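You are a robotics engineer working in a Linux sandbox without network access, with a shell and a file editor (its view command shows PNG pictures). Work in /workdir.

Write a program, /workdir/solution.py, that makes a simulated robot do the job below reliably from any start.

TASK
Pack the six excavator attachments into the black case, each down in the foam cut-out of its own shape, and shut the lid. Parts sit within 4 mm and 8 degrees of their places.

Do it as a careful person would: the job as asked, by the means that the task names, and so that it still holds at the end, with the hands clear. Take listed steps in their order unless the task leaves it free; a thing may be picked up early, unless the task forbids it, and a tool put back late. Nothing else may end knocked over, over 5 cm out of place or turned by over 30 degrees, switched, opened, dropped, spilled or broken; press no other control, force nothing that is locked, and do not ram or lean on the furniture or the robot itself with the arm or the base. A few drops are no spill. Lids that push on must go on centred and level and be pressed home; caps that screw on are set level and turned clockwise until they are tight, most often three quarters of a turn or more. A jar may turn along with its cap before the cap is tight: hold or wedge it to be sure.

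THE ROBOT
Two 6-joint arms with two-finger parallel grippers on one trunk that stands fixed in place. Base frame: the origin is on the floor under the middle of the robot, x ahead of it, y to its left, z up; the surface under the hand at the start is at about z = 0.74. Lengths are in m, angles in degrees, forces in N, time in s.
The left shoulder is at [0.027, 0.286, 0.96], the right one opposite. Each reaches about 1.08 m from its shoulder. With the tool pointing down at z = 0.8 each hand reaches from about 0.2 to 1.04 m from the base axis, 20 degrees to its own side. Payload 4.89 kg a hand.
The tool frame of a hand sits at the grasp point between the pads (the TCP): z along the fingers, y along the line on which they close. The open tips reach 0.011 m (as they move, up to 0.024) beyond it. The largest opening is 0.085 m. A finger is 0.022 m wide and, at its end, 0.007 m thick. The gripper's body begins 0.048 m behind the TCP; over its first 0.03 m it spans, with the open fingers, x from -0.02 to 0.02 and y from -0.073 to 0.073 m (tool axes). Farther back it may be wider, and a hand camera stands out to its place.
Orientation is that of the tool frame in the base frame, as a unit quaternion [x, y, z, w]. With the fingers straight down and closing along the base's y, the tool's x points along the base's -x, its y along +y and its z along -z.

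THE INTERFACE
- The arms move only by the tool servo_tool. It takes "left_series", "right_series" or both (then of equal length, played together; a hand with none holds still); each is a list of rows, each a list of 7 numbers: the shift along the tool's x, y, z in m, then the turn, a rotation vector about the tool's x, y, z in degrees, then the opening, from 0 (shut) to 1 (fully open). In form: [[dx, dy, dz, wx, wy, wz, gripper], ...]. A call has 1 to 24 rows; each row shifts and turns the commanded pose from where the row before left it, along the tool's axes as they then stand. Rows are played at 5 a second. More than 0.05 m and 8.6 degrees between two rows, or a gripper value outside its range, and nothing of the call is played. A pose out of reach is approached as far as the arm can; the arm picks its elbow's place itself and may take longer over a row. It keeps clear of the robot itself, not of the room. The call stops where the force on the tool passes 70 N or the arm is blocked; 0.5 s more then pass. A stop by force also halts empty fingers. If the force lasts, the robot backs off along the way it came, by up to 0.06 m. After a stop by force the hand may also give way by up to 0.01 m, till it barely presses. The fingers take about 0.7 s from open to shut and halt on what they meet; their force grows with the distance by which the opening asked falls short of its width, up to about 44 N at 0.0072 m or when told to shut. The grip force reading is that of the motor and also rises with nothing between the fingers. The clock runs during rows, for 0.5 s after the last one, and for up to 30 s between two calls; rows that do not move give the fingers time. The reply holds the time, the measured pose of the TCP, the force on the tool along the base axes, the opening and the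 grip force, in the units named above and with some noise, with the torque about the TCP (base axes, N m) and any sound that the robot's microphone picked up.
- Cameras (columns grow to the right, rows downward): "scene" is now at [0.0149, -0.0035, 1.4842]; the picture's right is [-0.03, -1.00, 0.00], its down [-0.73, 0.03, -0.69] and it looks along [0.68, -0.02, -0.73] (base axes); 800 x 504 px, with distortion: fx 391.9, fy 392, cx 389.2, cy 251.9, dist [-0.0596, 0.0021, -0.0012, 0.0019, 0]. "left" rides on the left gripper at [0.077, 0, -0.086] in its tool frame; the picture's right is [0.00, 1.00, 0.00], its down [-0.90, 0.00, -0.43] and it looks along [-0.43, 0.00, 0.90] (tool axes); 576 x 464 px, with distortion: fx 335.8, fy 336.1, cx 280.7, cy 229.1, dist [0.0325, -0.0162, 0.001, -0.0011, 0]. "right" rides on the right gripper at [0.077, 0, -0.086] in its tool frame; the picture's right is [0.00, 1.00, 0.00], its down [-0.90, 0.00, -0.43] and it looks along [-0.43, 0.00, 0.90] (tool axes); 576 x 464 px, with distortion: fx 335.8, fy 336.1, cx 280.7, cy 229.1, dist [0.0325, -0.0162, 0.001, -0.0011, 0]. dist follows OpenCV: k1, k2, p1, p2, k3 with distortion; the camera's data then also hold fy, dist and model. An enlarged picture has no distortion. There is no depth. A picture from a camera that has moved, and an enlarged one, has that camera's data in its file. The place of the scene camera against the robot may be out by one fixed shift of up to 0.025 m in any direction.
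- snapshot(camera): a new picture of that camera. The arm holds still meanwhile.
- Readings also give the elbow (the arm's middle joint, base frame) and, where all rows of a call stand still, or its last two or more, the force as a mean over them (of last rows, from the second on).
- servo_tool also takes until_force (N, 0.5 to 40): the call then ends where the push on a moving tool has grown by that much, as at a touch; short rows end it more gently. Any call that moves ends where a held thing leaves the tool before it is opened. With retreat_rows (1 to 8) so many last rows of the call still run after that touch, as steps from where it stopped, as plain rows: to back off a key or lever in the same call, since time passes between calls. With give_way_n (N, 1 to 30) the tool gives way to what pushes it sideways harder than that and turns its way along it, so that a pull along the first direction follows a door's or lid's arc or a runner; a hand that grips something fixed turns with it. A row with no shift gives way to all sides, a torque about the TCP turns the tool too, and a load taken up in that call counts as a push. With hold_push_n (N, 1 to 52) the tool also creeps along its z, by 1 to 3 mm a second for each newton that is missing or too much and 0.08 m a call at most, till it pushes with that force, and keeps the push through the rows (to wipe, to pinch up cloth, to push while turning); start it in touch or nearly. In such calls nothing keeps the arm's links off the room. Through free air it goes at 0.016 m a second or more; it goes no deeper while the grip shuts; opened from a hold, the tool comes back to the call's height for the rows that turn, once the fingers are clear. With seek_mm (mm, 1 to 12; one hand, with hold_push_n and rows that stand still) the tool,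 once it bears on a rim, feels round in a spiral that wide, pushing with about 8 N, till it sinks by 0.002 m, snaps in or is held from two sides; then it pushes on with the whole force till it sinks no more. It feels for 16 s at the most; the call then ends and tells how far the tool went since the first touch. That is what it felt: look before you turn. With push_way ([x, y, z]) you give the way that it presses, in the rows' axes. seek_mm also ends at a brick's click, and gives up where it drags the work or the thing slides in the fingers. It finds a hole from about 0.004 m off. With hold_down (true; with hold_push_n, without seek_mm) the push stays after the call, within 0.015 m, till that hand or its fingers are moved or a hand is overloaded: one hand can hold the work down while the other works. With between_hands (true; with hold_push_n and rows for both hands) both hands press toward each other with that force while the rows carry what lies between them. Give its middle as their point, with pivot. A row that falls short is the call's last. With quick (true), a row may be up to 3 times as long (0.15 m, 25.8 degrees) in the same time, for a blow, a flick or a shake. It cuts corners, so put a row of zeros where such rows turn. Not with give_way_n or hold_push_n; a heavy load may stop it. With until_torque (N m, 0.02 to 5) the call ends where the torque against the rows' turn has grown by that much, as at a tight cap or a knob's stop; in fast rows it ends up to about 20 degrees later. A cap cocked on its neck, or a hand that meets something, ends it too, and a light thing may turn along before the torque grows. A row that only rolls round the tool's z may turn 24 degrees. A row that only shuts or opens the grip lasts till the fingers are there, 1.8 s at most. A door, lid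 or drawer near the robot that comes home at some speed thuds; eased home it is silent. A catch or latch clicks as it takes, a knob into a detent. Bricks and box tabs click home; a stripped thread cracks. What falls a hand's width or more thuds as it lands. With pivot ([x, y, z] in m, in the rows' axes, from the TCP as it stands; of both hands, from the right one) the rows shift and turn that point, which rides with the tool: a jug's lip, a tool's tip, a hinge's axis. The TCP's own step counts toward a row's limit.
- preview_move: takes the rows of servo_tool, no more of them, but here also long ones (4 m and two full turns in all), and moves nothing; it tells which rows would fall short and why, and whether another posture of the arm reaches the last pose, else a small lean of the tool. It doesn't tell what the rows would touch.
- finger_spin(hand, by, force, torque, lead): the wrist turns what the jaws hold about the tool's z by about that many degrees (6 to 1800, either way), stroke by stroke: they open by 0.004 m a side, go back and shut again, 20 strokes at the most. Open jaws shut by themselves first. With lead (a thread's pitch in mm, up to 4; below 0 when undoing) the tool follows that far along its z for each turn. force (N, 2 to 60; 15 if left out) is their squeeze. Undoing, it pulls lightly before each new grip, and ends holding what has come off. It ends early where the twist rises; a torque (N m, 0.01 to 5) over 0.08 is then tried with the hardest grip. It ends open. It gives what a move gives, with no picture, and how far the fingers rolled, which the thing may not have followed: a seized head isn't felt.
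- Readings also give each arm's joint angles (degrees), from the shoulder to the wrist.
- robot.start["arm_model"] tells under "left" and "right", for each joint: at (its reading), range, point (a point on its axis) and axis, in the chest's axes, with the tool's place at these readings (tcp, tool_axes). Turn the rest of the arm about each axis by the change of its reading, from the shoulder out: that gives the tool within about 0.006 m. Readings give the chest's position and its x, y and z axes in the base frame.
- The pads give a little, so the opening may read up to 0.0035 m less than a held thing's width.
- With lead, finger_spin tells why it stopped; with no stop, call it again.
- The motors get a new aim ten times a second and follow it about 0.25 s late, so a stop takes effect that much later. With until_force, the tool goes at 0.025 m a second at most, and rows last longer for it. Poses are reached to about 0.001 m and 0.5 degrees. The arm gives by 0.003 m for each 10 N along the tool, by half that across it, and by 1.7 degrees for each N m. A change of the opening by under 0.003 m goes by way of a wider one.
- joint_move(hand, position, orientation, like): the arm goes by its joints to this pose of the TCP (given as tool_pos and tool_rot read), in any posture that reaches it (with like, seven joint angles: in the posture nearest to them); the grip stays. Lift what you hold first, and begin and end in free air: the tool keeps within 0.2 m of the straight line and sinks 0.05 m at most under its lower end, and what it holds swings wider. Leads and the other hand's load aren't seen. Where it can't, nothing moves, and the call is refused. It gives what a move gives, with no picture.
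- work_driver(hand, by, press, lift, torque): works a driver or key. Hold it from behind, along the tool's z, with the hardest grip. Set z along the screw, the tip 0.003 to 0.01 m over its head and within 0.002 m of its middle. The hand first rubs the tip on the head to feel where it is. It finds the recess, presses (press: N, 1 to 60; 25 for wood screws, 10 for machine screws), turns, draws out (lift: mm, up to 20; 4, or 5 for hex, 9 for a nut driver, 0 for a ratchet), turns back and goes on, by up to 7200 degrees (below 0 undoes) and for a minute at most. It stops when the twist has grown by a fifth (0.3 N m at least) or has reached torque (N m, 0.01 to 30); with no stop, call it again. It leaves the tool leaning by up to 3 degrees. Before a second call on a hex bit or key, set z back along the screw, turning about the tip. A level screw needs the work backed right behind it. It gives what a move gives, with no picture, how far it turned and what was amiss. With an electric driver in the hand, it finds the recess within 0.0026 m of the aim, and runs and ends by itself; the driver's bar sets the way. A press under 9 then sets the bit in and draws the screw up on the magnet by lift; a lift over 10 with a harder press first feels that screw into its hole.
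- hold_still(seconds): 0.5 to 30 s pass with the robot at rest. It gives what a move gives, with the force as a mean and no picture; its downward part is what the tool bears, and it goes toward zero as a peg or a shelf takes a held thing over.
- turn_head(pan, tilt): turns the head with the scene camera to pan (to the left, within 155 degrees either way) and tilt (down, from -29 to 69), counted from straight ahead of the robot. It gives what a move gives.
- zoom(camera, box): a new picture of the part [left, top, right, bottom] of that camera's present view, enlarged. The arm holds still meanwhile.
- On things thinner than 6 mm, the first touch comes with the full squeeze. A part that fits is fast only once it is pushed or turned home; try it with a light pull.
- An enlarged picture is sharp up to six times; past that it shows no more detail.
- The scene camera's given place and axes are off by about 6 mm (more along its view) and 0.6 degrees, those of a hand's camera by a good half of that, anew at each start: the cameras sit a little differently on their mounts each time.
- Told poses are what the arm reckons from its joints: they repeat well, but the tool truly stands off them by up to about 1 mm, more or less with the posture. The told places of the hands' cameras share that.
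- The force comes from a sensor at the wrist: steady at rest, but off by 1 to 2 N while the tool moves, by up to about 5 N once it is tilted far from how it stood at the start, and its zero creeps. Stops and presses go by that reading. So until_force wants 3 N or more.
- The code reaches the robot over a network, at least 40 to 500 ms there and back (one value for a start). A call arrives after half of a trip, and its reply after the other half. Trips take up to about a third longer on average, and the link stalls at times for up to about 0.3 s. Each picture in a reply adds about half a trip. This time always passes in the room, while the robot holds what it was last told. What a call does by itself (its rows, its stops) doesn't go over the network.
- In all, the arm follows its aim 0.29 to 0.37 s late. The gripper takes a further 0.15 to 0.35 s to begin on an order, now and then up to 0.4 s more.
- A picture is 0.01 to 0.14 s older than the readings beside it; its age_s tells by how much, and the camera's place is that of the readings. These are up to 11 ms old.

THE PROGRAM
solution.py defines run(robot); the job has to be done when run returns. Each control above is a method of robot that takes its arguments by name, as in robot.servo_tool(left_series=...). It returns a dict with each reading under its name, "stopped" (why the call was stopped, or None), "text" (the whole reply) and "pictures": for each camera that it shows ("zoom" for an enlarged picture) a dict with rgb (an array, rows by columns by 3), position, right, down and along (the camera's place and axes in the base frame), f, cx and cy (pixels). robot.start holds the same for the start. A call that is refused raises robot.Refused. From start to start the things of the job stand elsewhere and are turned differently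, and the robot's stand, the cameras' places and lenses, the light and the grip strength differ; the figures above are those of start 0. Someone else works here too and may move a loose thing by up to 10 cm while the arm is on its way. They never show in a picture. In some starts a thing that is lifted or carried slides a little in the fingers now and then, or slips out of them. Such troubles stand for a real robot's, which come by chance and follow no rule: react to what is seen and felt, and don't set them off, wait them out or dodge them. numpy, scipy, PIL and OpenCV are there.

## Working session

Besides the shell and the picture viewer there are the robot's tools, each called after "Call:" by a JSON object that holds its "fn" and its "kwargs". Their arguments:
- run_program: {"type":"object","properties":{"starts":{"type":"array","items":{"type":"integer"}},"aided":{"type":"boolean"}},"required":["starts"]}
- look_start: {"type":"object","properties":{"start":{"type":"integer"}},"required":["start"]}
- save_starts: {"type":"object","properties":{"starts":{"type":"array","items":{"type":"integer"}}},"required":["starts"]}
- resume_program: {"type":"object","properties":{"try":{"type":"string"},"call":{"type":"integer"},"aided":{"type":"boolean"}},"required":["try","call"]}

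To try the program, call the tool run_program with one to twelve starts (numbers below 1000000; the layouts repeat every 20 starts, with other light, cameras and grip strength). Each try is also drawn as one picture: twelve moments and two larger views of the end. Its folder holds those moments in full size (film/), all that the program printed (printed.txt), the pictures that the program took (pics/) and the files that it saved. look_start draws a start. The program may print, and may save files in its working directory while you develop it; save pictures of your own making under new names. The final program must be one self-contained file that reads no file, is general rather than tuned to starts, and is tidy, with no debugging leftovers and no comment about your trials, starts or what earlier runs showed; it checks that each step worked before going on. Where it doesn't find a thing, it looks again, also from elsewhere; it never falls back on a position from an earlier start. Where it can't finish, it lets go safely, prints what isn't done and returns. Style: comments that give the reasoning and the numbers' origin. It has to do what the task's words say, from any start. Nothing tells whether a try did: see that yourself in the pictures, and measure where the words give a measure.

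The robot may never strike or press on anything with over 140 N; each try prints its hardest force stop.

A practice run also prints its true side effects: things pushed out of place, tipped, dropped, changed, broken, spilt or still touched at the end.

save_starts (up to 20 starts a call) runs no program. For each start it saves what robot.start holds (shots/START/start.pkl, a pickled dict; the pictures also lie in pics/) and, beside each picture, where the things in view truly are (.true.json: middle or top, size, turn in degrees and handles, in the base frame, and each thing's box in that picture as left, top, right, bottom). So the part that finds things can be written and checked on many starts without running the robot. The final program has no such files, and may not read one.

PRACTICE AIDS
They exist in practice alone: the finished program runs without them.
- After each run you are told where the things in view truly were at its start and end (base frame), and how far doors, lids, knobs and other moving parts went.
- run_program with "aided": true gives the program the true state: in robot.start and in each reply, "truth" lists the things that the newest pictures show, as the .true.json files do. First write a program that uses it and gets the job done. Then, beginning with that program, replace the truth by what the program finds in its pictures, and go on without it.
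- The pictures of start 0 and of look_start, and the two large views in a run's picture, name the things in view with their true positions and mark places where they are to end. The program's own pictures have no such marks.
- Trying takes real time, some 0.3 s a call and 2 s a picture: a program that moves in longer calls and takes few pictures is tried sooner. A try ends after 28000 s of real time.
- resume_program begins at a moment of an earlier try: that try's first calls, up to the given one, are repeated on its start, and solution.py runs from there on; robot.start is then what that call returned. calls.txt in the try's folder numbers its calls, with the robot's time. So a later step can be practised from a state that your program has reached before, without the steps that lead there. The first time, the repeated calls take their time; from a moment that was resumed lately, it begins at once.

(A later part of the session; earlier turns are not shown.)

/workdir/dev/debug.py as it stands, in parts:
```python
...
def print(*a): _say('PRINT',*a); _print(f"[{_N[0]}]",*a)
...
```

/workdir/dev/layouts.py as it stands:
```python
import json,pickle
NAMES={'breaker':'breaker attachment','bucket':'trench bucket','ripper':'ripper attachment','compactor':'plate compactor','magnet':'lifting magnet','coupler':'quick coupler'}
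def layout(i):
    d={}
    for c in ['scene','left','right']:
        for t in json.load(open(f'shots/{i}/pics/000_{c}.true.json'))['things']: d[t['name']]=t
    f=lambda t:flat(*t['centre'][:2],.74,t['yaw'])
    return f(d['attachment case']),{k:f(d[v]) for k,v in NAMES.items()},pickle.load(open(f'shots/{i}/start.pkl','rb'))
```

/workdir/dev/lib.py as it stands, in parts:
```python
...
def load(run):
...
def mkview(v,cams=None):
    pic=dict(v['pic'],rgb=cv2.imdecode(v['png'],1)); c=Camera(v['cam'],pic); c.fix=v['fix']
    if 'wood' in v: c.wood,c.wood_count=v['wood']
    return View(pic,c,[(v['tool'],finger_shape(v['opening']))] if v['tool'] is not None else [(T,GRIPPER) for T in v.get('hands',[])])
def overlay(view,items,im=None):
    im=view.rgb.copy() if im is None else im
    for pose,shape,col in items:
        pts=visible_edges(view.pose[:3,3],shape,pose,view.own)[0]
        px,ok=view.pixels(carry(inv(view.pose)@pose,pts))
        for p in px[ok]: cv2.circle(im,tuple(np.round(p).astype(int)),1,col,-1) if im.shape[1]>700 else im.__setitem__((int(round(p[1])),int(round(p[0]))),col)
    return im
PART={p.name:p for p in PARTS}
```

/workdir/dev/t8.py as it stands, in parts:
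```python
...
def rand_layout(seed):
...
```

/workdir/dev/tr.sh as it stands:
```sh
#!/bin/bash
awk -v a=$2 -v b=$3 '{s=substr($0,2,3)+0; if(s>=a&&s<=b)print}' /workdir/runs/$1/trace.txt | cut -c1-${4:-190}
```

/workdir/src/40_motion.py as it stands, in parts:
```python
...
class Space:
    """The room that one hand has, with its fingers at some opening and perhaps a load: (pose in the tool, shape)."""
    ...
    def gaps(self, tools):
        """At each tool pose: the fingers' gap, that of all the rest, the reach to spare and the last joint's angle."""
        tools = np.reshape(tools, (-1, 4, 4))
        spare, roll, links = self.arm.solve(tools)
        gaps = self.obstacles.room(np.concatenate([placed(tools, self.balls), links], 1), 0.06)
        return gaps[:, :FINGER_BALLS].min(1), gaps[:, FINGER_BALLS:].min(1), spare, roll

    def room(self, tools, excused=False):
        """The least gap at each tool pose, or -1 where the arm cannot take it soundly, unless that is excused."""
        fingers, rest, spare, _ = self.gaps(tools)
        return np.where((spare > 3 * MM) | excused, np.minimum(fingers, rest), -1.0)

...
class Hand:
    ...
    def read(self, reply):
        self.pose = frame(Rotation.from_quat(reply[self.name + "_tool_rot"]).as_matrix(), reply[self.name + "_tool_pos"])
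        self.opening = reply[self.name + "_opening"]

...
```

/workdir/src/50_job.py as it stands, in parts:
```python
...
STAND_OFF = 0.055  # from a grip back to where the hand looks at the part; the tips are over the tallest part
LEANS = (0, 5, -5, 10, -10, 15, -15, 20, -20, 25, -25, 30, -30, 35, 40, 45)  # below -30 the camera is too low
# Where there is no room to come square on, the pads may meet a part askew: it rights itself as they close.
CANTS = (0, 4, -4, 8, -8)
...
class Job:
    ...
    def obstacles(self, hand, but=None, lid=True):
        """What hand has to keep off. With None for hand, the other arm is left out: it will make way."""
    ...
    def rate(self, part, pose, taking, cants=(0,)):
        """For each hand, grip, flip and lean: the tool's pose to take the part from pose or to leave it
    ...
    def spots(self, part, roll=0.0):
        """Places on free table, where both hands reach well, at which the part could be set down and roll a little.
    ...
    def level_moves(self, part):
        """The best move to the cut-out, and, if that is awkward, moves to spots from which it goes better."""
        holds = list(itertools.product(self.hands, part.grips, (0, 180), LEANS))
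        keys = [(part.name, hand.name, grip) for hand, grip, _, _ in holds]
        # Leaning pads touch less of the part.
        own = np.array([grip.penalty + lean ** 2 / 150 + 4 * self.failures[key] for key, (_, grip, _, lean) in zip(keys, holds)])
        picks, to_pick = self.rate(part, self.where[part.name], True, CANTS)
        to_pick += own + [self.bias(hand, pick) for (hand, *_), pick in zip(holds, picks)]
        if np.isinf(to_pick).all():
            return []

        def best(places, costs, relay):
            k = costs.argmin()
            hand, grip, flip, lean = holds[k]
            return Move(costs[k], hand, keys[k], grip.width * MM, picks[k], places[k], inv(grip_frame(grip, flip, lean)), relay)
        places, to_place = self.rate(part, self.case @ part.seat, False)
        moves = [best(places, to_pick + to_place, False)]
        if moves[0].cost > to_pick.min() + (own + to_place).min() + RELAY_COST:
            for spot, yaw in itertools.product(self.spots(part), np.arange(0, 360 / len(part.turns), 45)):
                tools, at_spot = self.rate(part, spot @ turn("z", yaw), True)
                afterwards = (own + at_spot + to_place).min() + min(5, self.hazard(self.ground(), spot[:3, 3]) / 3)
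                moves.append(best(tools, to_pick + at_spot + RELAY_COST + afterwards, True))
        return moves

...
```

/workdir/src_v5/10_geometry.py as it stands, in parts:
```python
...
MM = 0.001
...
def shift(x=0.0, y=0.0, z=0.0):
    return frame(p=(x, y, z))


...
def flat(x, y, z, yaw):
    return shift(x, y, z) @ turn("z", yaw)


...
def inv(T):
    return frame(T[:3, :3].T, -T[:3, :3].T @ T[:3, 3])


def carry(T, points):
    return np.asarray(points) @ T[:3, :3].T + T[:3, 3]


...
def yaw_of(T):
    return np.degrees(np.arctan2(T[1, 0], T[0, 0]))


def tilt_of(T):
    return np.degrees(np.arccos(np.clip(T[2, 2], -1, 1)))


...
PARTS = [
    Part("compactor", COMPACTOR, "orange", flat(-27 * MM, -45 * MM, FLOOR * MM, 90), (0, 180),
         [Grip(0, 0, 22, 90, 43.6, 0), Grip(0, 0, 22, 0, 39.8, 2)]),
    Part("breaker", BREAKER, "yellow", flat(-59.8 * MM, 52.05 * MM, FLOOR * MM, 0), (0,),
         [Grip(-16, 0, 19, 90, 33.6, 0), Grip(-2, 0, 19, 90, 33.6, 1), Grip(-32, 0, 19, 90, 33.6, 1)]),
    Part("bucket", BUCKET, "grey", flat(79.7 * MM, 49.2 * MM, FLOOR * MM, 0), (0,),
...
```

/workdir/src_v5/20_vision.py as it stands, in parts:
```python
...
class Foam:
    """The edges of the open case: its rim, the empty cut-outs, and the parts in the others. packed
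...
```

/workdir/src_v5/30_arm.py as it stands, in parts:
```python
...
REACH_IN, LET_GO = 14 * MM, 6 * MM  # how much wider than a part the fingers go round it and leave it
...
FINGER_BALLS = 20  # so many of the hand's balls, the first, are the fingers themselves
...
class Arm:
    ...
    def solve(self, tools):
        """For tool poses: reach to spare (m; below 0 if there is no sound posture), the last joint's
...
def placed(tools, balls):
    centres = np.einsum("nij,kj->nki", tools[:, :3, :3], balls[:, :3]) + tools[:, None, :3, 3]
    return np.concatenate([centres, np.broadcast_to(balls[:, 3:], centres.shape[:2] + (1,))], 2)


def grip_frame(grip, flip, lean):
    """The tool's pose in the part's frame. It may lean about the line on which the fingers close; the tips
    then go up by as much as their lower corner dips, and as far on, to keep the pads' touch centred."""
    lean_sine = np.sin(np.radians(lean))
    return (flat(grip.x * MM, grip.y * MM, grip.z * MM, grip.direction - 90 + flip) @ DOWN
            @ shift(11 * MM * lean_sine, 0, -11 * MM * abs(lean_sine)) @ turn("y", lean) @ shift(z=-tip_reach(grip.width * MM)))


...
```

```bash
cd /workdir && cat > dev/c4.py <<'EOF'
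import sys; argv=sys.argv; __name__='x'
exec(open('dev/t8.py').read())
np.set_printoptions(precision=2,suppress=True,linewidth=200)
for seed,name in ((147,'coupler'),(214,'breaker')):
    j=rand_layout(seed); part=PART[name]
    print(seed,name,j.case[:2,3],round(yaw_of(j.case)),{k[:3]:(T[:2,3],round(yaw_of(T))) for k,T in j.where.items()})
    for stage in (0,1):
        if stage:
            for p in PARTS:
                if p is not part: j.trodden.append(j.where.pop(p.name)[:2,3]); j.packed[p.name]=p.seat
        print('  pick',j.rate(part,j.where[name],True,CANTS)[1].reshape(2,-1).min(1),'place',j.rate(part,j.case@part.seat,False)[1].reshape(2,-1).min(1),'spots',[s[:2,3].round(2).tolist() for s in j.spots(part)])
    pose=j.case@part.seat if seed==147 else j.where[name]; obstacles=j.obstacles(None,part); out=[]
    print(carry(inv(j.case),pose[:3,3]),yaw_of(inv(j.case)@pose))
    for hand,(g,grip) in itertools.product(j.hands,enumerate(part.grips)):
        space=Space(hand.arm,obstacles,grip.width*MM+LET_GO)
        for flip in (0,180):
            for lean in range(-45,46,5):
                at=pose@grip_frame(grip,flip,lean); st=[at,shift(z=.02)@at,shift(z=.04)@at]
                f,r,s,ro=space.gaps(st); 
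                spare,roll,links=hand.arm.solve(np.array(st)); lk=obstacles.room(links,.06); hb=obstacles.room(placed(np.array(st),space.balls),.06)[:,FINGER_BALLS:]
                out.append((min(r.min()-7*MM,s.min()-6*MM,f.min()-MM),hand.name,g,flip,lean,f.min(),r.min(),s.min(),ro[0],'links',lk.min(),int(lk.min(0).argmin()),'hand',hb.min(),int(hb.min(0).argmin())))
    for o in sorted(out,key=lambda o:-o[0])[:6]: print([round(float(x),4) if isinstance(x,float) else x for x in o])
EOF
python3 dev/c4.py
```

```text
147 coupler [0.83 0.09] 48 {'com': (array([ 0.81, -0.3 ]), -78), 'bre': (array([0.62, 0.45]), -36), 'buc': (array([ 0.61, -0.24]), -135), 'rip': (array([ 0.58, -0.07]), -157), 'cou': (array([0.91, 0.48]), -172), 'mag': (array([0.7, 0.3]), -83)}
  pick [ 0. inf] place [inf inf] spots [[0.62, 0.0], [0.68, -0.06], [0.66, -0.14], [0.58, 0.1], [0.74, -0.1], [0.62, 0.16], [0.58, -0.16], [0.66, 0.22], [0.7, -0.2], [0.78, -0.16]]
  pick [ 0. inf] place [inf inf] spots [[0.64, -0.02], [0.58, 0.02], [0.64, -0.1], [0.58, -0.06], [0.72, -0.08], [0.58, 0.1], [0.68, -0.16], [0.62, 0.16], [0.58, -0.14], [0.66, 0.22]]
[ 0.11 -0.05  0.01] 90.0
[0.0042, 'right', 0, 0, -35, 0.0052, 0.0212, 0.0128, 1.5093, 'links', 0.0448, 7, 'hand', 0.0212, 16]
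[0.0042, 'right', 0, 0, -40, 0.0052, 0.0179, 0.0242, 1.4399, 'links', 0.0349, 7, 'hand', 0.0179, 23]
[0.0041, 'right', 0, 0, -45, 0.0051, 0.0119, 0.0331, 1.3544, 'links', 0.0265, 7, 'hand', 0.0119, 23]
[-0.0076, 'right', 0, 0, -30, 0.0053, 0.0242, -0.0016, 1.5629, 'links', 0.0556, 7, 'hand', 0.0242, 16]
[-0.0094, 'left', 1, 0, 0, 0.0031, -0.0024, 0.0055, 146.7382, 'links', -0.0024, 18, 'hand', 0.0299, 0]
[-0.0094, 'left', 1, 180, 0, 0.0031, -0.0024, 0.0055, -33.2618, 'links', -0.0024, 18, 'hand', 0.0299, 11]
214 breaker [ 0.66 -0.02] -27 {'com': (array([ 0.8 , -0.32]), 118), 'bre': (array([0.82, 0.14]), -17), 'buc': (array([ 0.71, -0.41]), -102), 'rip': (array([ 0.47, -0.46]), -165), 'cou': (array([0.45, 0.26]), -37), 'mag': (array([0.58, 0.29]), 113)}
  pick [inf inf] place [1.04 1.21] spots [[0.53, -0.18], [0.47, 0.14], [0.53, -0.26], [0.59, -0.22], [0.45, -0.14], [0.47, -0.22], [0.53, -0.34], [0.59, -0.3], [0.65, -0.26], [0.69, 0.22]]
  pick [inf inf] place [1.04 1.21] spots [[0.53, -0.18], [0.49, 0.18], [0.45, 0.1], [0.53, -0.26], [0.59, -0.22], [0.45, -0.14], [0.53, 0.24], [0.47, -0.22], [0.53, -0.34], [0.59, -0.3]]
[0.07 0.22 0.  ] 10.365186853119388
[-0.0138, 'left', 1, 0, 25, 0.0196, -0.006, -0.0078, -4.9559, 'links', 0.0182, 1, 'hand', -0.006, 14]
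[-0.0147, 'left', 1, 0, 20, 0.0196, -0.0077, 0.016, -5.2564, 'links', 0.0182, 1, 'hand', -0.0077, 14]
[-0.0155, 'left', 0, 0, 25, 0.0196, -0.0085, 0.0062, -5.0337, 'links', 0.0153, 1, 'hand', -0.0085, 14]
[-0.0162, 'left', 1, 0, 15, 0.0196, -0.0092, 0.04, -5.5345, 'links', 0.0184, 1, 'hand', -0.0092, 14]
[-0.0171, 'left', 0, 0, 20, 0.0196, -0.0101, 0.0299, -5.3408, 'links', 0.0162, 0, 'hand', -0.0101, 14]
[-0.0176, 'left', 1, 0, 10, 0.0197, -0.0106, 0.0642, -5.7869, 'links', 0.0147, 8, 'hand', -0.0106, 14]
```

```bash
cd /workdir && python3 - <<'EOF'
s=open('src/50_job.py').read()
s=s.replace("LEANS = (0, 5, -5, 10, -10, 15, -15, 20, -20, 25, -25, 30, -30, 35, 40, 45)  # below -30 the camera is too low","LEANS = range(-40, 46, 5)")
s=s.replace('''        # Leaning pads touch less of the part.
        own = np.array([grip.penalty + lean ** 2 / 150 + 4 * self.failures[key] for key, (_, grip, _, lean) in zip(keys, holds)])
''','''        # Leaning pads touch less of the part, and past -30 degrees the camera sees the cut-outs very flat.
        own = np.array([grip.penalty + lean ** 2 / 150 + max(0, -30 - lean) + 4 * self.failures[key]
                        for key, (_, grip, _, lean) in zip(keys, holds)])
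''')
open('src/50_job.py','w').write(s)
EOF
OMP_NUM_THREADS=1 python3 dev/t8.py 147 148; dev/build.sh
```

```text
147 ok [0.83 0.09] 48 brea>R:l0 l10 c10 2/5/4|coup>R:l0 l5 c26 2/4/3|coup:r0 l35 c20 2/5/2|magn>R:l0 l10 c13 2/4/3 lid ('right', 2) 24
1951 solution.py
```

Call:
{"fn": "run_program", "kwargs": {"starts": [221,209,210,212,213,214]}}

```text
start 221: the program ran to its end; ended at 587 s after 216 calls; force stops 0; side effects: none; picture: runs/022_start221/film.png
truly, at the start (base frame, m): attachment case middle [0.825, -0.111, 0.756], turned 72.0 degrees; breaker attachment middle [0.843, 0.172, 0.756], turned -138.0 degrees; trench bucket middle [0.795, -0.383, 0.757], turned 121.0 degrees; ripper attachment middle [0.633, -0.405, 0.756], turned 12.0 degrees; plate compactor middle [0.916, -0.471, 0.763], turned -34.0 degrees; lifting magnet middle [0.615, 0.056, 0.762], turned -145.0 degrees; quick coupler middle [0.688, 0.159, 0.756], turned 82.0 degrees; attachment case lid middle [0.677, -0.064, 0.874], turned to 100.0 degrees (shut 0.0, open 100.0); blue elbow middle [0.615, 0.514, 0.766], turned -90.0 degrees
truly, at the end (base frame, m): attachment case middle [0.825, -0.111, 0.756], turned 72.0 degrees; breaker attachment middle [0.758, -0.152, 0.768], turned 73.0 degrees; lifting magnet middle [0.89, -0.09, 0.774], turned -132.0 degrees; quick coupler middle [0.904, -0.017, 0.768], turned 162.0 degrees; relief valve middle [0.62, 0.556, 0.767], turned -90.0 degrees; pressure gauge middle [0.62, 0.602, 0.766], turned -90.0 degrees; blue elbow middle [0.615, 0.514, 0.766], turned -90.0 degrees; red elbow middle [0.615, 0.646, 0.766], turned -90.0 degrees; fitting block middle [0.62, 0.58, 0.751], turned -90.0 degrees
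truly, parts that move: attachment case lid turns from 0 (shut) to 100 (open) degrees: 100 at the start, -0 to 100 on the way, -0 at the end; way bar (green end pushed in: it drives in; red: o slides from -5 (shut) to 5 (open) mm: 5 at the start, 5 to 5 on the way, 5 at the end; electric cross screwdriver shaft turns from 0 (shut) to 360 (open) degrees: 0 at the start, 0 to 0 on the way, 0 at the end
[54] Setback: the breaker could not be gripped
[106] Setback: the bucket slipped out
[216] All six parts are packed and the lid is shut.
real 910 cpu 142

start 209: the program ran to its end; ended at 376 s after 151 calls; force stops 0; side effects: none; picture: runs/022_start209/film.png
truly, at the start (base frame, m): attachment case middle [0.699, 0.153, 0.756], turned -64.0 degrees; breaker attachment middle [0.79, 0.469, 0.756], turned -67.0 degrees; trench bucket middle [0.686, -0.097, 0.757], turned -84.0 degrees; ripper attachment middle [0.59, -0.112, 0.756], turned -100.0 degrees; plate compactor middle [0.651, -0.256, 0.763], turned -77.0 degrees; lifting magnet middle [0.63, 0.403, 0.762], turned 79.0 degrees; quick coupler middle [0.645, 0.506, 0.756], turned 69.0 degrees; attachment case lid middle [0.838, 0.222, 0.874], turned to 100.0 degrees (shut 0.0, open 100.0); cross screwdriver middle [0.76, 0.714, 0.841], turned -90.0 degrees; blue elbow middle [0.565, 0.714, 0.766], turned -90.0 degrees; electric cross screwdriver middle [0.759, 0.798, 0.899], turned -90.0 degrees
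truly, at the end (base frame, m): attachment case middle [0.699, 0.153, 0.756], turned -64.0 degrees; breaker attachment middle [0.719, 0.23, 0.768], turned -64.0 degrees; lifting magnet middle [0.667, 0.093, 0.774], turned 74.0 degrees; quick coupler middle [0.708, 0.031, 0.768], turned 27.0 degrees; blue elbow middle [0.565, 0.714, 0.766], turned -90.0 degrees
truly, parts that move: attachment case lid turns from 0 (shut) to 100 (open) degrees: 100 at the start, -0 to 100 on the way, -0 at the end; way bar (green end pushed in: it drives in; red: o slides from -5 (shut) to 5 (open) mm: 5 at the start, 5 to 5 on the way, 5 at the end
[81] Setback: the ripper could not be gripped
[151] All six parts are packed and the lid is shut.
real 615 cpu 70

start 210: the program ran to its end; ended at 372 s after 152 calls; force stops 0; side effects: none; picture: runs/022_start210/film.png
truly, at the start (base frame, m): attachment case middle [0.767, 0.104, 0.756], turned -20.0 degrees; breaker attachment middle [0.767, 0.409, 0.756], turned 111.0 degrees; trench bucket middle [0.721, -0.258, 0.757], turned 58.0 degrees; ripper attachment middle [0.546, -0.269, 0.756], turned 158.0 degrees; plate compactor middle [0.614, -0.18, 0.763], turned 171.0 degrees; lifting magnet middle [0.535, 0.183, 0.762], turned 167.0 degrees; quick coupler middle [0.616, 0.373, 0.756], turned 29.0 degrees; attachment case lid middle [0.82, 0.25, 0.874], turned to 100.0 degrees (shut 0.0, open 100.0); cross screwdriver middle [0.76, 0.614, 0.841], turned -90.0 degrees; blue elbow middle [0.565, 0.614, 0.766], turned -90.0 degrees; electric cross screwdriver middle [0.759, 0.698, 0.899], turned -90.0 degrees; tool block middle [0.76, 0.655, 0.775], turned -90.0 degrees; way bar (green end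 pushed in: it drives in; red: o middle [0.754, 0.698, 0.848], slid to 0.005 (shut -0.005, open 0.005); relief valve middle [0.57, 0.656, 0.767], turned -90.0 degrees
truly, at the end (base frame, m): attachment case middle [0.767, 0.104, 0.756], turned -20.0 degrees; breaker attachment middle [0.729, 0.173, 0.768], turned -20.0 degrees; lifting magnet middle [0.787, 0.038, 0.774], turned 145.0 degrees; quick coupler middle [0.858, 0.021, 0.768], turned 70.0 degrees; blue elbow middle [0.565, 0.614, 0.766], turned -90.0 degrees; relief valve middle [0.57, 0.656, 0.767], turned -90.0 degrees; pressure gauge middle [0.57, 0.702, 0.766], turned -90.0 degrees; electric cross screwdriver middle [0.759, 0.698, 0.899], turned -90.0 degrees; fitting block middle [0.57, 0.68, 0.751], turned -90.0 degrees; cross screwdriver middle [0.76, 0.614, 0.841], turned -90.0 degrees; red elbow middle [0.565, 0.746, 0.766], turned -90.0 degrees
truly, parts that move: attachment case lid turns from 0 (shut) to 100 (open) degrees: 100 at the start, -0 to 100 on the way, -0 at the end; way bar (green end pushed in: it drives in; red: o slides from -5 (shut) to 5 (open) mm: 5 at the start, 5 to 5 on the way, 5 at the end
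[46] Setback: the breaker could not be gripped
[152] All six parts are packed and the lid is shut.
real 603 cpu 76

start 212: the program ran to its end; ended at 406 s after 169 calls; force stops 0; side effects: none; picture: runs/022_start212/film.png
truly, at the start (base frame, m): attachment case middle [0.741, 0.119, 0.756], turned -92.0 degrees; breaker attachment middle [0.782, 0.381, 0.756], turned -80.0 degrees; trench bucket middle [0.815, -0.152, 0.757], turned -81.0 degrees; ripper attachment middle [0.609, -0.137, 0.756], turned -59.0 degrees; plate compactor middle [0.759, -0.284, 0.763], turned 97.0 degrees; lifting magnet middle [0.595, 0.34, 0.762], turned 47.0 degrees; quick coupler middle [0.689, 0.397, 0.756], turned -124.0 degrees; attachment case lid middle [0.896, 0.112, 0.874], turned to 100.0 degrees (shut 0.0, open 100.0); cross screwdriver middle [0.81, 0.714, 0.841], turned -90.0 degrees; blue elbow middle [0.615, 0.714, 0.766], turned -90.0 degrees
truly, at the end (base frame, m): attachment case middle [0.741, 0.119, 0.756], turned -92.0 degrees; breaker attachment middle [0.796, 0.177, 0.768], turned -92.0 degrees; lifting magnet middle [0.685, 0.08, 0.774], turned 16.0 degrees; quick coupler middle [0.69, 0.007, 0.768], turned -2.0 degrees
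truly, parts that move: attachment case lid turns from 0 (shut) to 100 (open) degrees: 100 at the start, -0 to 100 on the way, -0 at the end; way bar (green end pushed in: it drives in; red: o slides from -5 (shut) to 5 (open) mm: 5 at the start, 5 to 5 on the way, 5 at the end
[31] Setback: the compactor slipped out
[135] Setback: the magnet slipped out
[169] All six parts are packed and the lid is shut.
real 655 cpu 88

start 213: the program ran to its end; ended at 369 s after 147 calls; force stops 0; side effects: none; picture: runs/022_start213/film.png
truly, at the start (base frame, m): attachment case middle [0.705, -0.037, 0.756], turned -107.0 degrees; breaker attachment middle [0.766, 0.25, 0.756], turned 64.0 degrees; trench bucket middle [0.644, -0.288, 0.757], turned 0.0 degrees; ripper attachment middle [0.777, -0.301, 0.756], turned -45.0 degrees; plate compactor middle [0.724, -0.393, 0.763], turned -2.0 degrees; lifting magnet middle [0.736, 0.41, 0.762], turned 111.0 degrees; quick coupler middle [0.614, 0.255, 0.756], turned 94.0 degrees; attachment case lid middle [0.854, -0.083, 0.874], turned to 100.0 degrees (shut 0.0, open 100.0)
truly, at the end (base frame, m): attachment case middle [0.705, -0.037, 0.756], turned -107.0 degrees; breaker attachment middle [0.772, 0.005, 0.768], turned -107.0 degrees; ripper attachment middle [0.695, 0.065, 0.768], turned -17.0 degrees; lifting magnet middle [0.641, -0.06, 0.774], turned 96.0 degrees; quick coupler middle [0.627, -0.133, 0.768], turned -17.0 degrees; blue elbow middle [0.565, 0.614, 0.766], turned -90.0 degrees; relief valve middle [0.57, 0.656, 0.767], turned -90.0 degrees; pressure gauge middle [0.57, 0.702, 0.766], turned -90.0 degrees; electric cross screwdriver middle [0.759, 0.698, 0.899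], turned -90.0 degrees; fitting block middle [0.57, 0.68, 0.751], turned -90.0 degrees; cross screwdriver middle [0.76, 0.614, 0.841], turned -90.0 degrees; red elbow middle [0.565, 0.746, 0.766], turned -90.0 degrees
truly, parts that move: attachment case lid turns from 0 (shut) to 100 (open) degrees: 100 at the start, -0 to 100 on the way, -0 at the end; way bar (green end pushed in: it drives in; red: o slides from -5 (shut) to 5 (open) mm: 5 at the start, 5 to 5 on the way, 5 at the end
[147] All six parts are packed and the lid is shut.
real 609 cpu 69

start 214: the program ran to its end; ended at 374 s after 144 calls; force stops 0; side effects: none; picture: runs/022_start214/film.png
truly, at the start (base frame, m): attachment case middle [0.673, 0.03, 0.756], turned -82.0 degrees; breaker attachment middle [0.774, 0.258, 0.756], turned 5.0 degrees; trench bucket middle [0.588, -0.242, 0.757], turned -179.0 degrees; ripper attachment middle [0.574, -0.359, 0.756], turned 74.0 degrees; plate compactor middle [0.729, -0.226, 0.763], turned 100.0 degrees; lifting magnet middle [0.652, 0.275, 0.762], turned 16.0 degrees; quick coupler middle [0.63, 0.379, 0.756], turned 140.0 degrees; attachment case lid middle [0.827, 0.051, 0.874], turned to 100.0 degrees (shut 0.0, open 100.0); cross screwdriver middle [0.76, 0.614, 0.841], turned -90.0 degrees; blue elbow middle [0.565, 0.614, 0.766], turned -90.0 degrees; relief valve middle [0.57, 0.656, 0.767], turned -90.0 degrees
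truly, at the end (base frame, m): attachment case middle [0.673, 0.03, 0.756], turned -82.0 degrees; breaker attachment middle [0.718, 0.098, 0.768], turned -82.0 degrees; lifting magnet middle [0.625, -0.017, 0.774], turned -7.0 degrees; quick coupler middle [0.644, -0.089, 0.768], turned 8.0 degrees; blue elbow middle [0.565, 0.614, 0.766], turned -90.0 degrees; relief valve middle [0.57, 0.656, 0.767], turned -90.0 degrees; pressure gauge middle [0.57, 0.702, 0.766], turned -90.0 degrees; electric cross screwdriver middle [0.759, 0.698, 0.899], turned -90.0 degrees; fitting block middle [0.57, 0.68, 0.751], turned -90.0 degrees; cross screwdriver middle [0.76, 0.614, 0.841], turned -90.0 degrees; red elbow middle [0.565, 0.746, 0.766], turned -90.0 degrees
truly, parts that move: attachment case lid turns from 0 (shut) to 100 (open) degrees: 100 at the start, -0 to 100 on the way, -0 at the end; way bar (green end pushed in: it drives in; red: o slides from -5 (shut) to 5 (open) mm: 5 at the start, 5 to 5 on the way, 5 at the end; electric cross screwdriver shaft turns from 0 (shut) to 360 (open) degrees: 0 at the start, 0 to 0 on the way, 0 at the end
[144] All six parts are packed and the lid is shut.
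real 607 cpu 74
```

```bash
cd /workdir && dev/tr.sh 022_start221 48 60 200; echo; dev/tr.sh 022_start209 76 86 200; echo; dev/tr.sh 022_start210 41 50 200
```

```text
[ 48  121.0]    servo left 4 uf None pos [0.4203, 0.5591, 1.1496] F [0.0, 0.1, 0.3] op 0.0473 0.3  
[ 49  124.8]    servo left 15 uf None pos [0.881, 0.2043, 0.8387] F [-1.0, 0.6, 0.8] op 0.0473 0.0  
[ 50  124.8] view 15 left
[ 50  124.8]   AGAIN breaker ('(843.8 171.9 740.6 yaw -138.8 tilt 0.2)', 0, [844.0, 172.0, 757.0]) None
[ 50  124.8] CHOOSE breaker ('left', 2, 23.9, '(870.1 195.0 785.0 yaw -138.8 tilt 14.8)', '(578.1 -290.6 784.4 yaw -0.0 tilt 15.0)', True)
[ 51  128.2]    servo left 2 uf None pos [0.881, 0.2041, 0.8383] F [-0.7, -0.1, 0.6] op 0.0473 0.0  
[ 52  131.5]    servo left 3 uf 6 pos [0.8705, 0.1952, 0.7856] F [-0.2, 0.2, 0.7] op 0.0473 0.0  
[ 53  131.5] view 16 left
[ 53  131.5]   fit take breaker sup 0.09 n 691 (843.6 170.4 739.6 yaw -135.1 tilt 0.9) moved [1.1 1.0 -1.0 -0.7 -0.8 3.7]
[ 54  133.2]    servo left 3 uf None pos [0.8806, 0.2042, 0.8385] F [-0.7, 0.4, -0.2] op 0.0473 0.2  
[ 54  133.2] PRINT Setback: the breaker could not be gripped
[ 54  133.2] CHOOSE breaker ('left', 2, 25.1, '(870.1 195.0 785.0 yaw -138.8 tilt 14.8)', '(578.1 -290.6 784.4 yaw -0.0 tilt 15.0)', True)
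[ 55  136.1]    servo left 2 uf None pos [0.8805, 0.2041, 0.8384] F [-0.8, 0.4, 0.4] op 0.0473 0.2  
[ 56  136.1] view 17 left
[ 56  136.1]   sight 17 breaker (886.8 222.1 741.0 yaw -139.0 tilt 0.2) 1.33/0.82 None
[ 56  136.1]   AGAIN breaker ('(886.8 222.1 741.0 yaw -139.0 tilt 0.2)', 0, [887.0, 222.0, 758.0]) None
[ 56  136.1] CHOOSE breaker ('left', 0, 27.7, '(894.3 228.7 785.6 yaw -139.0 tilt 29.9)', '(623.1 -290.6 784.7 yaw 180.0 tilt 30.0)', True)
[ 57  141.9]    servo left 7 uf None pos [0.8735, 0.2111, 0.8336] F [0.7, -0.1, 0.3] op 0.0473 0.1  
[ 58  141.9] view 18 left
[ 58  141.9]   AGAIN breaker ('(885.7 221.6 741.1 yaw -139.0 tilt 0.3)', 0, [886.0, 222.0, 758.0]) None
[ 58  141.9] CHOOSE breaker ('left', 0, 25.7, '(893.3 228.1 785.7 yaw -139.0 tilt 29.8)', '(623.1 -290.6 784.7 yaw 180.0 tilt 30.0)', True)
[ 59  146.2]    servo left 2 uf None pos [0.8732, 0.21, 0.8334] F [0.6, 0.0, 0.2] op 0.0473 0.0  
[ 60  149.4]    servo left 3 uf 6 pos [0.893, 0.228, 0.7864] F [1.3, 0.1, 0.3] op 0.0473 0.1  

[ 76  177.5]    servo right 4 uf None pos [0.4186, -0.5597, 1.1491] F [0.2, -0.4, 0.2] op 0.0537 0.1  
[ 77  182.4]    servo right 20 uf None pos [0.6007, -0.0774, 0.8367] F [0.2, -0.7, 0.6] op 0.0537 0.1  
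[ 78  182.4] view 24 right
[ 78  182.4]   AGAIN ripper ('(590.1 -112.7 739.8 yaw -99.6 tilt 0.2)', 0, [590.0, -112.0, 756.0]) None
[ 78  182.4] CHOOSE ripper ('right', 0, 1.6, '(600.4 -81.9 782.3 yaw 80.4 tilt 4.9)', '(590.2 210.9 794.6 yaw -153.7 tilt 5.0)', False)
[ 79  184.2]    servo right 2 uf None pos [0.6017, -0.0775, 0.8367] F [0.3, -0.3, 0.0] op 0.0537 0.0  
[ 80  187.1]    servo right 3 uf 6 pos [0.6006, -0.0813, 0.7925] F [0.0, 0.1, 1.7] op 0.054 0.2 stopped in row 2 (right hand): the force on the tool changed by as much as  
[ 81  188.5]    servo right 3 uf None pos [0.6009, -0.0771, 0.8369] F [0.2, 0.3, -0.2] op 0.0537 0.1  
[ 81  188.5] PRINT Setback: the ripper could not be gripped
[ 81  188.5] CHOOSE ripper ('right', 0, 2.8, '(600.4 -81.9 782.3 yaw 80.4 tilt 4.9)', '(590.2 210.9 794.6 yaw -153.7 tilt 5.0)', False)
[ 82  189.9]    servo right 2 uf None pos [0.6009, -0.0771, 0.8368] F [0.4, 0.3, 0.1] op 0.0537 0.0  
[ 83  189.9] view 25 right
[ 83  189.9]   sight 25 ripper (538.5 -77.9 739.8 yaw -139.6 tilt 0.2) 1.37/0.89 None
[ 83  189.9]   AGAIN ripper ('(538.5 -77.9 739.8 yaw -139.6 tilt 0.2)', 0, [539.0, -78.0, 756.0]) None
[ 83  189.9] CHOOSE ripper ('left', 0, 4.1, '(566.1 -60.9 782.3 yaw 40.5 tilt 5.0)', '(590.2 210.9 794.6 yaw -153.7 tilt 5.0)', False)
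[ 84  195.6]    servo right 20 uf None pos [0.4209, -0.5594, 1.1499] F [0.3, 0.3, -0.1] op 0.0537 0.1  
[ 85  197.8]    servo left 4 uf None pos [0.4225, 0.5594, 1.1527] F [-0.9, -0.5, 0.6] op 0.0537 0.0  
[ 86  201.8]    servo left 16 uf None pos [0.5675, -0.0565, 0.8332] F [0.2, 0.4, 0.0] op 0.0537 0.1  

[ 41  102.1]    servo left 23 uf None pos [0.7669, 0.4102, 0.8386] F [0.2, -0.5, -0.1] op 0.0473 0.0  
[ 42  102.1] view 14 left
[ 42  102.1]   AGAIN breaker ('(769.1 409.8 740.5 yaw 110.8 tilt 4.5)', 5, [768.0, 410.0, 757.0]) None
[ 42  102.1] CHOOSE breaker ('left', 0, 4.2, '(770.2 397.4 785.0 yaw -70.4 tilt 16.7)', '(717.4 176.6 796.6 yaw 160.1 tilt 15.0)', False)
[ 43  104.3]    servo left 2 uf None pos [0.7615, 0.41, 0.8387] F [1.0, -1.0, -0.4] op 0.0473 0.1  
[ 44  107.5]    servo left 3 uf 6 pos [0.7706, 0.3978, 0.7855] F [0.7, -0.6, 0.6] op 0.0473 0.1  
[ 45  107.5] view 15 left
[ 45  107.5]   fit take breaker sup 0.92 n 625 (767.0 409.1 743.4 yaw 111.3 tilt 2.1) moved [0.1 2.0 3.0 2.3 -1.3 0.4]
[ 46  109.0]    servo left 3 uf None pos [0.7617, 0.4101, 0.8378] F [1.4, -0.1, -0.8] op 0.0473 0.0  
[ 46  109.0] PRINT Setback: the breaker could not be gripped
[ 46  109.0] CHOOSE breaker ('left', 2, 5.4, '(775.9 382.4 785.3 yaw -70.4 tilt 16.7)', '(702.4 182.0 796.6 yaw 160.1 tilt 15.0)', False)
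[ 47  110.6]    servo left 2 uf None pos [0.7676, 0.3954, 0.8378] F [0.6, -0.5, 0.1] op 0.0473 0.0  
[ 48  110.6] view 16 left
[ 48  110.6]   AGAIN breaker ('(766.8 409.0 743.0 yaw 111.2 tilt 0.3)', 0, [767.0, 409.0, 760.0]) None
[ 48  110.6] CHOOSE breaker ('left', 2, 5.4, '(777.0 382.0 787.3 yaw -68.8 tilt 15.0)', '(702.4 182.0 796.6 yaw 160.1 tilt 15.0)', False)
[ 49  112.9]    servo left 2 uf None pos [0.7721, 0.395, 0.8409] F [0.8, -0.3, 0.6] op 0.0473 0.1  
[ 50  116.0]    servo left 3 uf 6 pos [0.7777, 0.3819, 0.7878] F [1.0, 0.3, 0.1] op 0.0473 0.1  
```

```bash
cd /workdir && grep -h "SURVEY" runs/02[12]_*/trace.txt | cut -c1-190; grep -h "AGAIN\|fit take\|INSERTED" runs/022_start210/trace.txt | cut -c1-150
```

```text
[ 22   49.0] SURVEY case (803.8 -58.7 739.9 yaw -0.2 tilt 0.0) None ['[1.8 0.0 -3.8 0.3 -0.1 -0.0]', '[2.2 1.0 7.0 -0.2 -0.3 0.1]', '[-11.1 0.2 1.4 0.6 0.6 -0.2]'] {'compactor': '(654.3 -378
[ 23   52.0] SURVEY case (826.2 -110.9 740.0 yaw 72.6 tilt 0.0) None ['[1.1 -1.5 3.1 0.2 0.1 -0.0]', '[1.5 2.2 -3.2 0.3 -0.3 0.2]', '[0.0 0.0 0.0 0.0 0.0 0.0]'] {'compactor': '(917.0 -470.6 
[ 21   44.1] SURVEY case (654.0 29.2 740.0 yaw -59.1 tilt 0.0) None ['[0.8 1.9 0.8 -0.0 -0.3 -0.1]', '[3.0 2.3 3.2 -0.1 -0.0 -0.2]', '[2.3 -6.2 5.0 -0.5 0.6 0.2]'] {'compactor': '(550.5 -219
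[ 22   55.8] SURVEY case (757.9 -146.8 739.9 yaw 12.2 tilt 0.0) None ['[1.9 -0.1 -2.2 0.1 0.1 -0.0]', '[-1.9 -1.7 -1.7 0.0 -0.1 0.0]', '[0.4 -0.8 13.9 -1.0 -0.1 0.5]'] {'compactor': '(502.9 
[ 21   48.5] SURVEY case (785.5 117.1 740.0 yaw -80.2 tilt 0.0) None ['[1.7 2.0 -4.0 0.1 -0.1 0.1]', '[-1.4 -3.1 -4.9 0.0 -0.1 -0.1]', '[-5.9 -7.4 4.3 -0.6 0.4 -0.3]'] {'compactor': '(671.8 
[ 22   48.1] SURVEY case (698.8 -109.2 740.1 yaw -90.5 tilt 0.0) None ['[-3.6 1.8 7.7 -0.2 -0.0 -0.1]', '[-1.2 -1.1 2.5 0.1 0.3 0.1]', '[-8.2 7.9 -11.4 -0.6 0.9 -0.3]'] {'compactor': '(689.5
[ 21   47.6] SURVEY case (698.0 152.8 739.9 yaw -63.7 tilt 0.0) None ['[0.6 2.0 -3.3 0.2 -0.1 -0.1]', '[2.2 1.6 -5.4 -0.0 0.4 0.1]', '[-11.8 8.7 11.6 -0.2 0.0 0.1]'] {'compactor': '(650.6 -2
[ 21   46.4] SURVEY case (768.1 102.9 740.1 yaw -19.9 tilt 0.0) None ['[1.3 1.8 8.2 -0.0 -0.0 -0.2]', '[-1.8 -1.2 4.7 -0.1 -0.3 0.1]', '[0.9 9.6 -1.4 -0.2 -0.5 -0.1]'] {'compactor': '(613.1 
[ 21   45.0] SURVEY case (741.0 119.4 740.0 yaw -92.5 tilt 0.0) None ['[-2.1 -0.1 -1.9 0.0 0.2 0.4]', '[0.2 2.4 -3.9 0.1 0.3 0.0]', '[3.0 -1.8 0.6 -0.5 -0.1 0.6]'] {'compactor': '(759.4 -284
[ 22   48.2] SURVEY case (705.5 -36.7 740.0 yaw -106.9 tilt 0.0) None ['[1.8 -2.6 1.5 -0.2 0.2 -0.0]', '[2.3 0.2 -2.9 0.0 0.1 -0.1]', '[14.4 4.6 -1.1 0.1 0.2 0.3]'] {'compactor': '(724.7 -39
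[ 21   46.8] SURVEY case (673.1 30.1 740.0 yaw -82.1 tilt 0.0) None ['[0.5 -0.7 0.2 0.4 0.0 0.0]', '[-0.9 0.6 -5.4 -0.0 0.1 -0.1]', '[-3.5 9.0 15.3 0.2 0.1 -0.3]'] {'compactor': '(728.8 -226
[ 23   53.2] SURVEY case (825.5 -111.1 740.1 yaw 72.2 tilt 0.0) None ['[0.1 -0.0 -1.4 0.2 -0.4 -0.0]', '[5.4 -0.8 9.1 0.1 -0.3 -0.3]', '[0.0 0.0 0.0 0.0 0.0 0.0]'] {'compactor': '(897.2 -454
[ 24   60.9]   AGAIN compactor ('(615.1 -181.3 740.1 yaw -8.9 tilt 0.3)', 0, [615.0, -181.0, 763.0]) None
[ 27   67.1]   fit take compactor sup 0.87 n 809 (614.9 -181.2 740.2 yaw -8.8 tilt 0.2) moved [-0.3 0.1 0.0 0.2 0.4 0.1]
[ 35   86.0] INSERTED compactor tool z 797.5 nominal 796.3
[ 42  102.1]   AGAIN breaker ('(769.1 409.8 740.5 yaw 110.8 tilt 4.5)', 5, [768.0, 410.0, 757.0]) None
[ 45  107.5]   fit take breaker sup 0.92 n 625 (767.0 409.1 743.4 yaw 111.3 tilt 2.1) moved [0.1 2.0 3.0 2.3 -1.3 0.4]
[ 48  110.6]   AGAIN breaker ('(766.8 409.0 743.0 yaw 111.2 tilt 0.3)', 0, [767.0, 409.0, 760.0]) None
[ 51  116.0]   fit take breaker sup 0.95 n 662 (766.2 408.9 743.7 yaw 111.3 tilt 0.4) moved [0.2 0.6 0.7 0.1 -0.3 0.0]
[ 60  150.9] INSERTED breaker tool z 800.0 nominal 796.6
[ 67  164.7]   AGAIN bucket ('(721.6 -259.3 740.2 yaw 58.3 tilt 0.1)', 0, [722.0, -259.0, 757.0]) None
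[ 70  169.4]   fit take bucket sup 0.95 n 483 (721.3 -259.1 740.3 yaw 58.3 tilt 0.4) moved [0.0 0.4 0.1 0.2 -0.2 0.0]
[ 78  188.8] INSERTED bucket tool z 794.2 nominal 794.1
[ 84  197.9]   AGAIN ripper ('(547.1 -269.9 739.8 yaw 158.1 tilt 0.1)', 0, [547.0, -270.0, 756.0]) None
[ 87  202.6]   fit take ripper sup 0.92 n 655 (546.9 -269.7 740.1 yaw 158.0 tilt 0.5) moved [0.3 -0.1 0.3 0.4 -0.3 -0.0]
[ 99  226.9] INSERTED ripper tool z 795.2 nominal 794.8
[106  240.9]   AGAIN coupler ('(617.8 372.7 742.3 yaw 28.6 tilt 0.4)', 0, [618.0, 373.0, 758.0]) None
[109  245.8]   fit take coupler sup 0.91 n 435 (617.9 373.3 743.3 yaw 28.7 tilt 0.5) moved [0.4 0.5 1.0 0.1 0.1 0.0]
[118  276.5] INSERTED coupler tool z 795.5 nominal 793.3
[124  286.6]   AGAIN magnet ('(535.6 183.1 742.8 yaw 1.3 tilt 0.3)', 0, [536.0, 183.0, 764.0]) None
[127  292.2]   fit take magnet sup 0.81 n 322 (535.4 183.6 743.2 yaw 2.7 tilt 0.5) moved [-0.2 0.5 0.4 -0.2 -0.2 1.4]
[135  313.6] INSERTED magnet tool z 806.0 nominal 803.3
```

```bash
cd /workdir && dev/tr.sh 022_start210 0 21 170 | grep -v "servo\|sight" | grep "view\|survey"; grep -h "view \|follow " runs/022_start210/trace.txt | cut -c1-100 | grep -B1 follow | grep -v "^--" | paste - - | awk '{print $(NF-11),$(NF-10),$(NF-9),$(NF-8),$(NF-7),$(NF-6),$(NF-5),$(NF-4),$NF, "|", $4,$5,$6}' | head -40
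```

```text
[  3    3.3] view 0 scene
[  5    7.3] view 1 left
[  7   11.4] view 2 right
[ 10   17.1] view 3 left
[ 10   17.1]   fit survey foam sup 0.60 n 1391 (772.7 106.8 745.1 yaw -19.9 tilt 2.1) moved [-0.0 -0.6 -0.7 -0.2 0.3 0.1]
[ 12   22.4] view 4 left
[ 14   27.3] view 5 left
[ 14   27.3]   fit survey foam sup 0.86 n 1496 (769.0 97.9 749.7 yaw -20.2 tilt 0.4) moved [-0.0 0.0 0.0 0.0 -0.0 0.0]
[ 17   36.5] view 6 right
[ 17   36.5]   fit survey foam sup 0.85 n 1570 (766.4 99.2 744.9 yaw -19.7 tilt 0.3) moved [0.0 -0.0 -0.0 -0.0 0.0 -0.0]
[ 19   41.9] view 7 right
[ 19   41.9]   fit survey foam sup 0.82 n 1413 (764.7 105.0 744.9 yaw -19.7 tilt 0.3) moved [0.0 -0.0 -0.0 -0.1 0.0 -0.0]
[ 21   46.4] view 8 right
[ 21   46.4]   fit survey foam sup 0.90 n 1368 (771.3 104.4 744.5 yaw -19.7 tilt 0.2) moved [-0.0 -0.1 -0.1 0.0 -0.0 -0.0]
79.1] follow [-0.3 0.2 0.1 0.1 -0.0 -0.0] 0.8 | view 11 right
80.7] follow [-0.1 0.1 0.1 0.1 -0.0 -0.0] 0.79 | view 12 right
89.5] follow [-0.0 -0.2 -0.0 0.0 -0.0 0.0] 0.82 | view 13 right
143.9] follow [0.0 0.0 2.8 -0.1 0.1 0.0] 0.87 | view 18 left
145.5] follow [0.0 0.0 2.7 -0.0 0.2 0.0] 0.87 | view 19 left
154.4] follow [0.0 0.0 3.1 -0.1 0.2 0.0] 0.83 | view 20 left
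181.8] follow [0.1 -1.6 0.3 -0.1 -0.0 -0.1] 0.77 | view 23 right
183.4] follow [-0.0 -1.5 0.2 -0.1 -0.0 -0.1] 0.76 | view 24 right
192.3] follow [0.1 -1.6 0.1 -0.1 0.0 -0.1] 0.69 | view 25 right
215.3] follow [-0.3 -1.0 0.0 -0.0 -0.1 -0.0] 0.83 | view 28 right
217.0] follow [-0.3 -1.1 -0.2 -0.0 -0.1 -0.1] 0.82 | view 29 right
221.4] follow [-0.1 -1.4 -0.1 -0.0 -0.1 -0.1] 0.8 | view 30 right
230.4] follow [-0.4 -1.0 -0.1 -0.1 -0.1 -0.0] 0.86 | 31 right [102
269.6] follow [0.0 0.0 3.1 -0.2 -0.0 -0.0] 0.92 | 34 left [114
271.1] follow [0.0 0.0 3.0 -0.2 -0.0 -0.0] 0.88 | 35 left [116
280.0] follow [0.0 0.0 2.6 -0.2 -0.0 -0.0] 0.88 | 36 left [121
306.4] follow [0.0 0.0 2.6 -0.2 -0.1 -0.0] 0.82 | 39 left [131
308.0] follow [0.0 0.0 2.7 -0.2 -0.1 -0.0] 0.79 | 40 left [133
317.1] follow [0.0 0.0 2.5 -0.2 -0.1 -0.0] 0.79 | 41 left [138
321.9] follow [0.0 0.0 2.7 0.2 0.2 -0.0] 0.89 | 42 left [140
```

```bash
cd /workdir && cat dev/mont.py; cat > dev/c5.py <<'EOF'
exec(open('dev/lib.py').read())
np.set_printoptions(precision=2,suppress=True,linewidth=200)
d=load('022_start210'); ims=[]
for n in (3,4,5):
    v=d['views'][n]; view=mkview(v)
    for name,g,p,s,seen in v['fits']:
        if name=='foam': print(n,(g[:3,3]*1000).round(1),round(yaw_of(g),1),'->',(p[:3,3]*1000).round(1),round(yaw_of(p),1),round(tilt_of(p),1),round(s,2),seen)
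    best=max((f for f in v['fits'] if f[0]=='foam'),key=lambda f:f[3])
    ims.append(overlay(view,[(best[2],Foam({}),(255,0,0))]))
h=max(i.shape[0] for i in ims); im=np.hstack([np.pad(i,((0,h-i.shape[0]),(0,0),(0,0))) for i in ims[:2]]); cv2.imwrite('tmp/a.png',im[...,::-1]); print(im.shape)
EOF
python3 dev/c5.py
```

```text
import cv2,numpy as np
def mont(ims,cols,path,labels=None,size=None):
    ims=[np.ascontiguousarray(i) for i in ims]
    if size: ims=[cv2.resize(i,size,interpolation=cv2.INTER_AREA) for i in ims]
    H=max(i.shape[0] for i in ims); W=max(i.shape[1] for i in ims)
    rows=(len(ims)+cols-1)//cols
    out=np.zeros((rows*H,cols*W,3),np.uint8)
    for k,i in enumerate(ims):
        r,c=divmod(k,cols); out[r*H:r*H+i.shape[0],c*W:c*W+i.shape[1]]=i
        if labels is not None: cv2.putText(out,str(labels[k]),(c*W+4,r*H+18),0,0.6,(255,0,255),2)
    cv2.imwrite(path,out[:,:,::-1])
3 [769.2 105.5 740. ] -19.8 -> [766.4 103.5 736.8] -20.9 2.5 0.44 1446
3 [634.2 141.5 740. ] -7.8 -> [636.9 137.7 739.7] -6.7 0.7 0.09 1253
3 [901.2  45.5 740. ] -31.8 -> [903.1  47.3 743.6] -29.4 0.3 0.08 1074
3 [766.4 103.5 736.8] -20.9 -> [766.4 103.4 736.4] -20.9 2.8 0.44 1447
3 [771.5 101.6 736.7] -20.9 -> [772.9 102.7 739.8] -21.0 2.2 0.4 1436
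3 [770.6 107.  736.6] -20.9 -> [768.3 108.  734.4] -21.7 2.8 0.41 1430
3 [765.5 108.9 736.7] -20.9 -> [768.  108.4 738.9] -20.8 3.2 0.53 1522
3 [761.2 105.5 737. ] -20.9 -> [762.3 104.5 737.4] -20.2 0.2 0.4 1572
3 [762.1 100.  737.1] -20.9 -> [765.8 105.2 741.4] -20.2 0.5 0.42 1478
3 [767.3  98.1 737. ] -20.9 -> [766.6 103.5 736.3] -21.0 3.3 0.46 1274
3 [766.4 103.5 740. ] -20.9 -> [765.5 104.1 740.5] -20.2 1.5 0.42 1574
3 [771.5 101.6 740. ] -20.9 -> [772.  102.  740.8] -20.4 1.4 0.38 1565
3 [770.6 107.  740. ] -20.9 -> [772.9 107.3 745.7] -20.0 2.4 0.59 1547
3 [765.5 108.9 740. ] -20.9 -> [768.5 108.3 739.9] -20.8 3.1 0.54 1535
3 [761.2 105.5 740. ] -20.9 -> [762.4 104.6 737.8] -20.2 0.2 0.4 1574
3 [762.1 100.  740. ] -20.9 -> [765.9 105.7 741.9] -20.2 0.3 0.45 1415
3 [767.3  98.1 740. ] -20.9 -> [766.1 101.1 734.2] -20.2 0.2 0.36 1490
3 [772.9 107.3 745.7] -20.0 -> [772.7 106.8 745.1] -19.9 2.1 0.6 1391
4 [763.2 102.5 740. ] -19.8 -> [765.7  99.1 738.1] -20.1 2.9 0.43 1501
4 [625.2 144.5 740. ] -7.8 -> [621.1 148.2 741.2] -10.1 0.3 0.12 770
4 [901.2  33.5 740. ] -35.8 -> [897.8  31.1 747.9] -35.9 0.3 0.11 1169
4 [765.7  99.1 738.1] -20.1 -> [765.7  99.1 738. ] -20.1 3.4 0.44 1477
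4 [770.9  97.2 738.1] -20.1 -> [769.6  97.6 738.1] -20.2 0.4 0.41 1507
4 [769.9 102.6 737.8] -20.1 -> [768.2 105.1 737.5] -19.9 2.5 0.39 1501
4 [764.8 104.5 737.8] -20.1 -> [767.1 104.7 735. ] -20.4 0.7 0.44 1485
4 [760.6 101.  738. ] -20.1 -> [759.4 101.3 738.4] -20.2 2.4 0.37 1442
4 [761.5  95.6 738.3] -20.1 -> [764.7  97.3 733.4] -20.2 0.4 0.35 1485
4 [766.7  93.7 738.3] -20.1 -> [767.8  94.1 735.3] -21.0 1.9 0.19 1463
4 [765.7  99.1 740. ] -20.1 -> [766.2  99.2 739.4] -20.2 1.1 0.43 1460
4 [770.9  97.2 740. ] -20.1 -> [769.6  97.7 738.1] -20.2 0.3 0.41 1510
4 [769.9 102.6 740. ] -20.1 -> [768.8 105.3 739.4] -19.8 1.1 0.35 1401
4 [764.8 104.5 740. ] -20.1 -> [763.8 106.1 742.4] -19.7 1.9 0.38 1455
4 [760.6 101.  740. ] -20.1 -> [762.2 100.3 738.4] -20.2 0.3 0.39 1469
4 [761.5  95.6 740. ] -20.1 -> [764.7  97.4 733.6] -20.2 0.2 0.36 1464
4 [766.7  93.7 740. ] -20.1 -> [767.5  93.7 737.8] -20.4 0.4 0.16 1466
5 [772.2  99.5 740. ] -19.8 -> [769.   97.9 749.7] -20.2 0.4 0.86 1495
5 [901.2  30.5 740. ] -35.8 -> [901.7  31.8 738.5] -35.3 0.2 0.1 871
5 [676.2 111.5 740. ] 16.2 -> [676.7 115.1 734.8] 14.8 0.5 0.09 1558
5 [769.   97.9 749.7] -20.2 -> [769.   97.9 749.7] -20.2 0.4 0.86 1496
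(461, 1152, 3)
```

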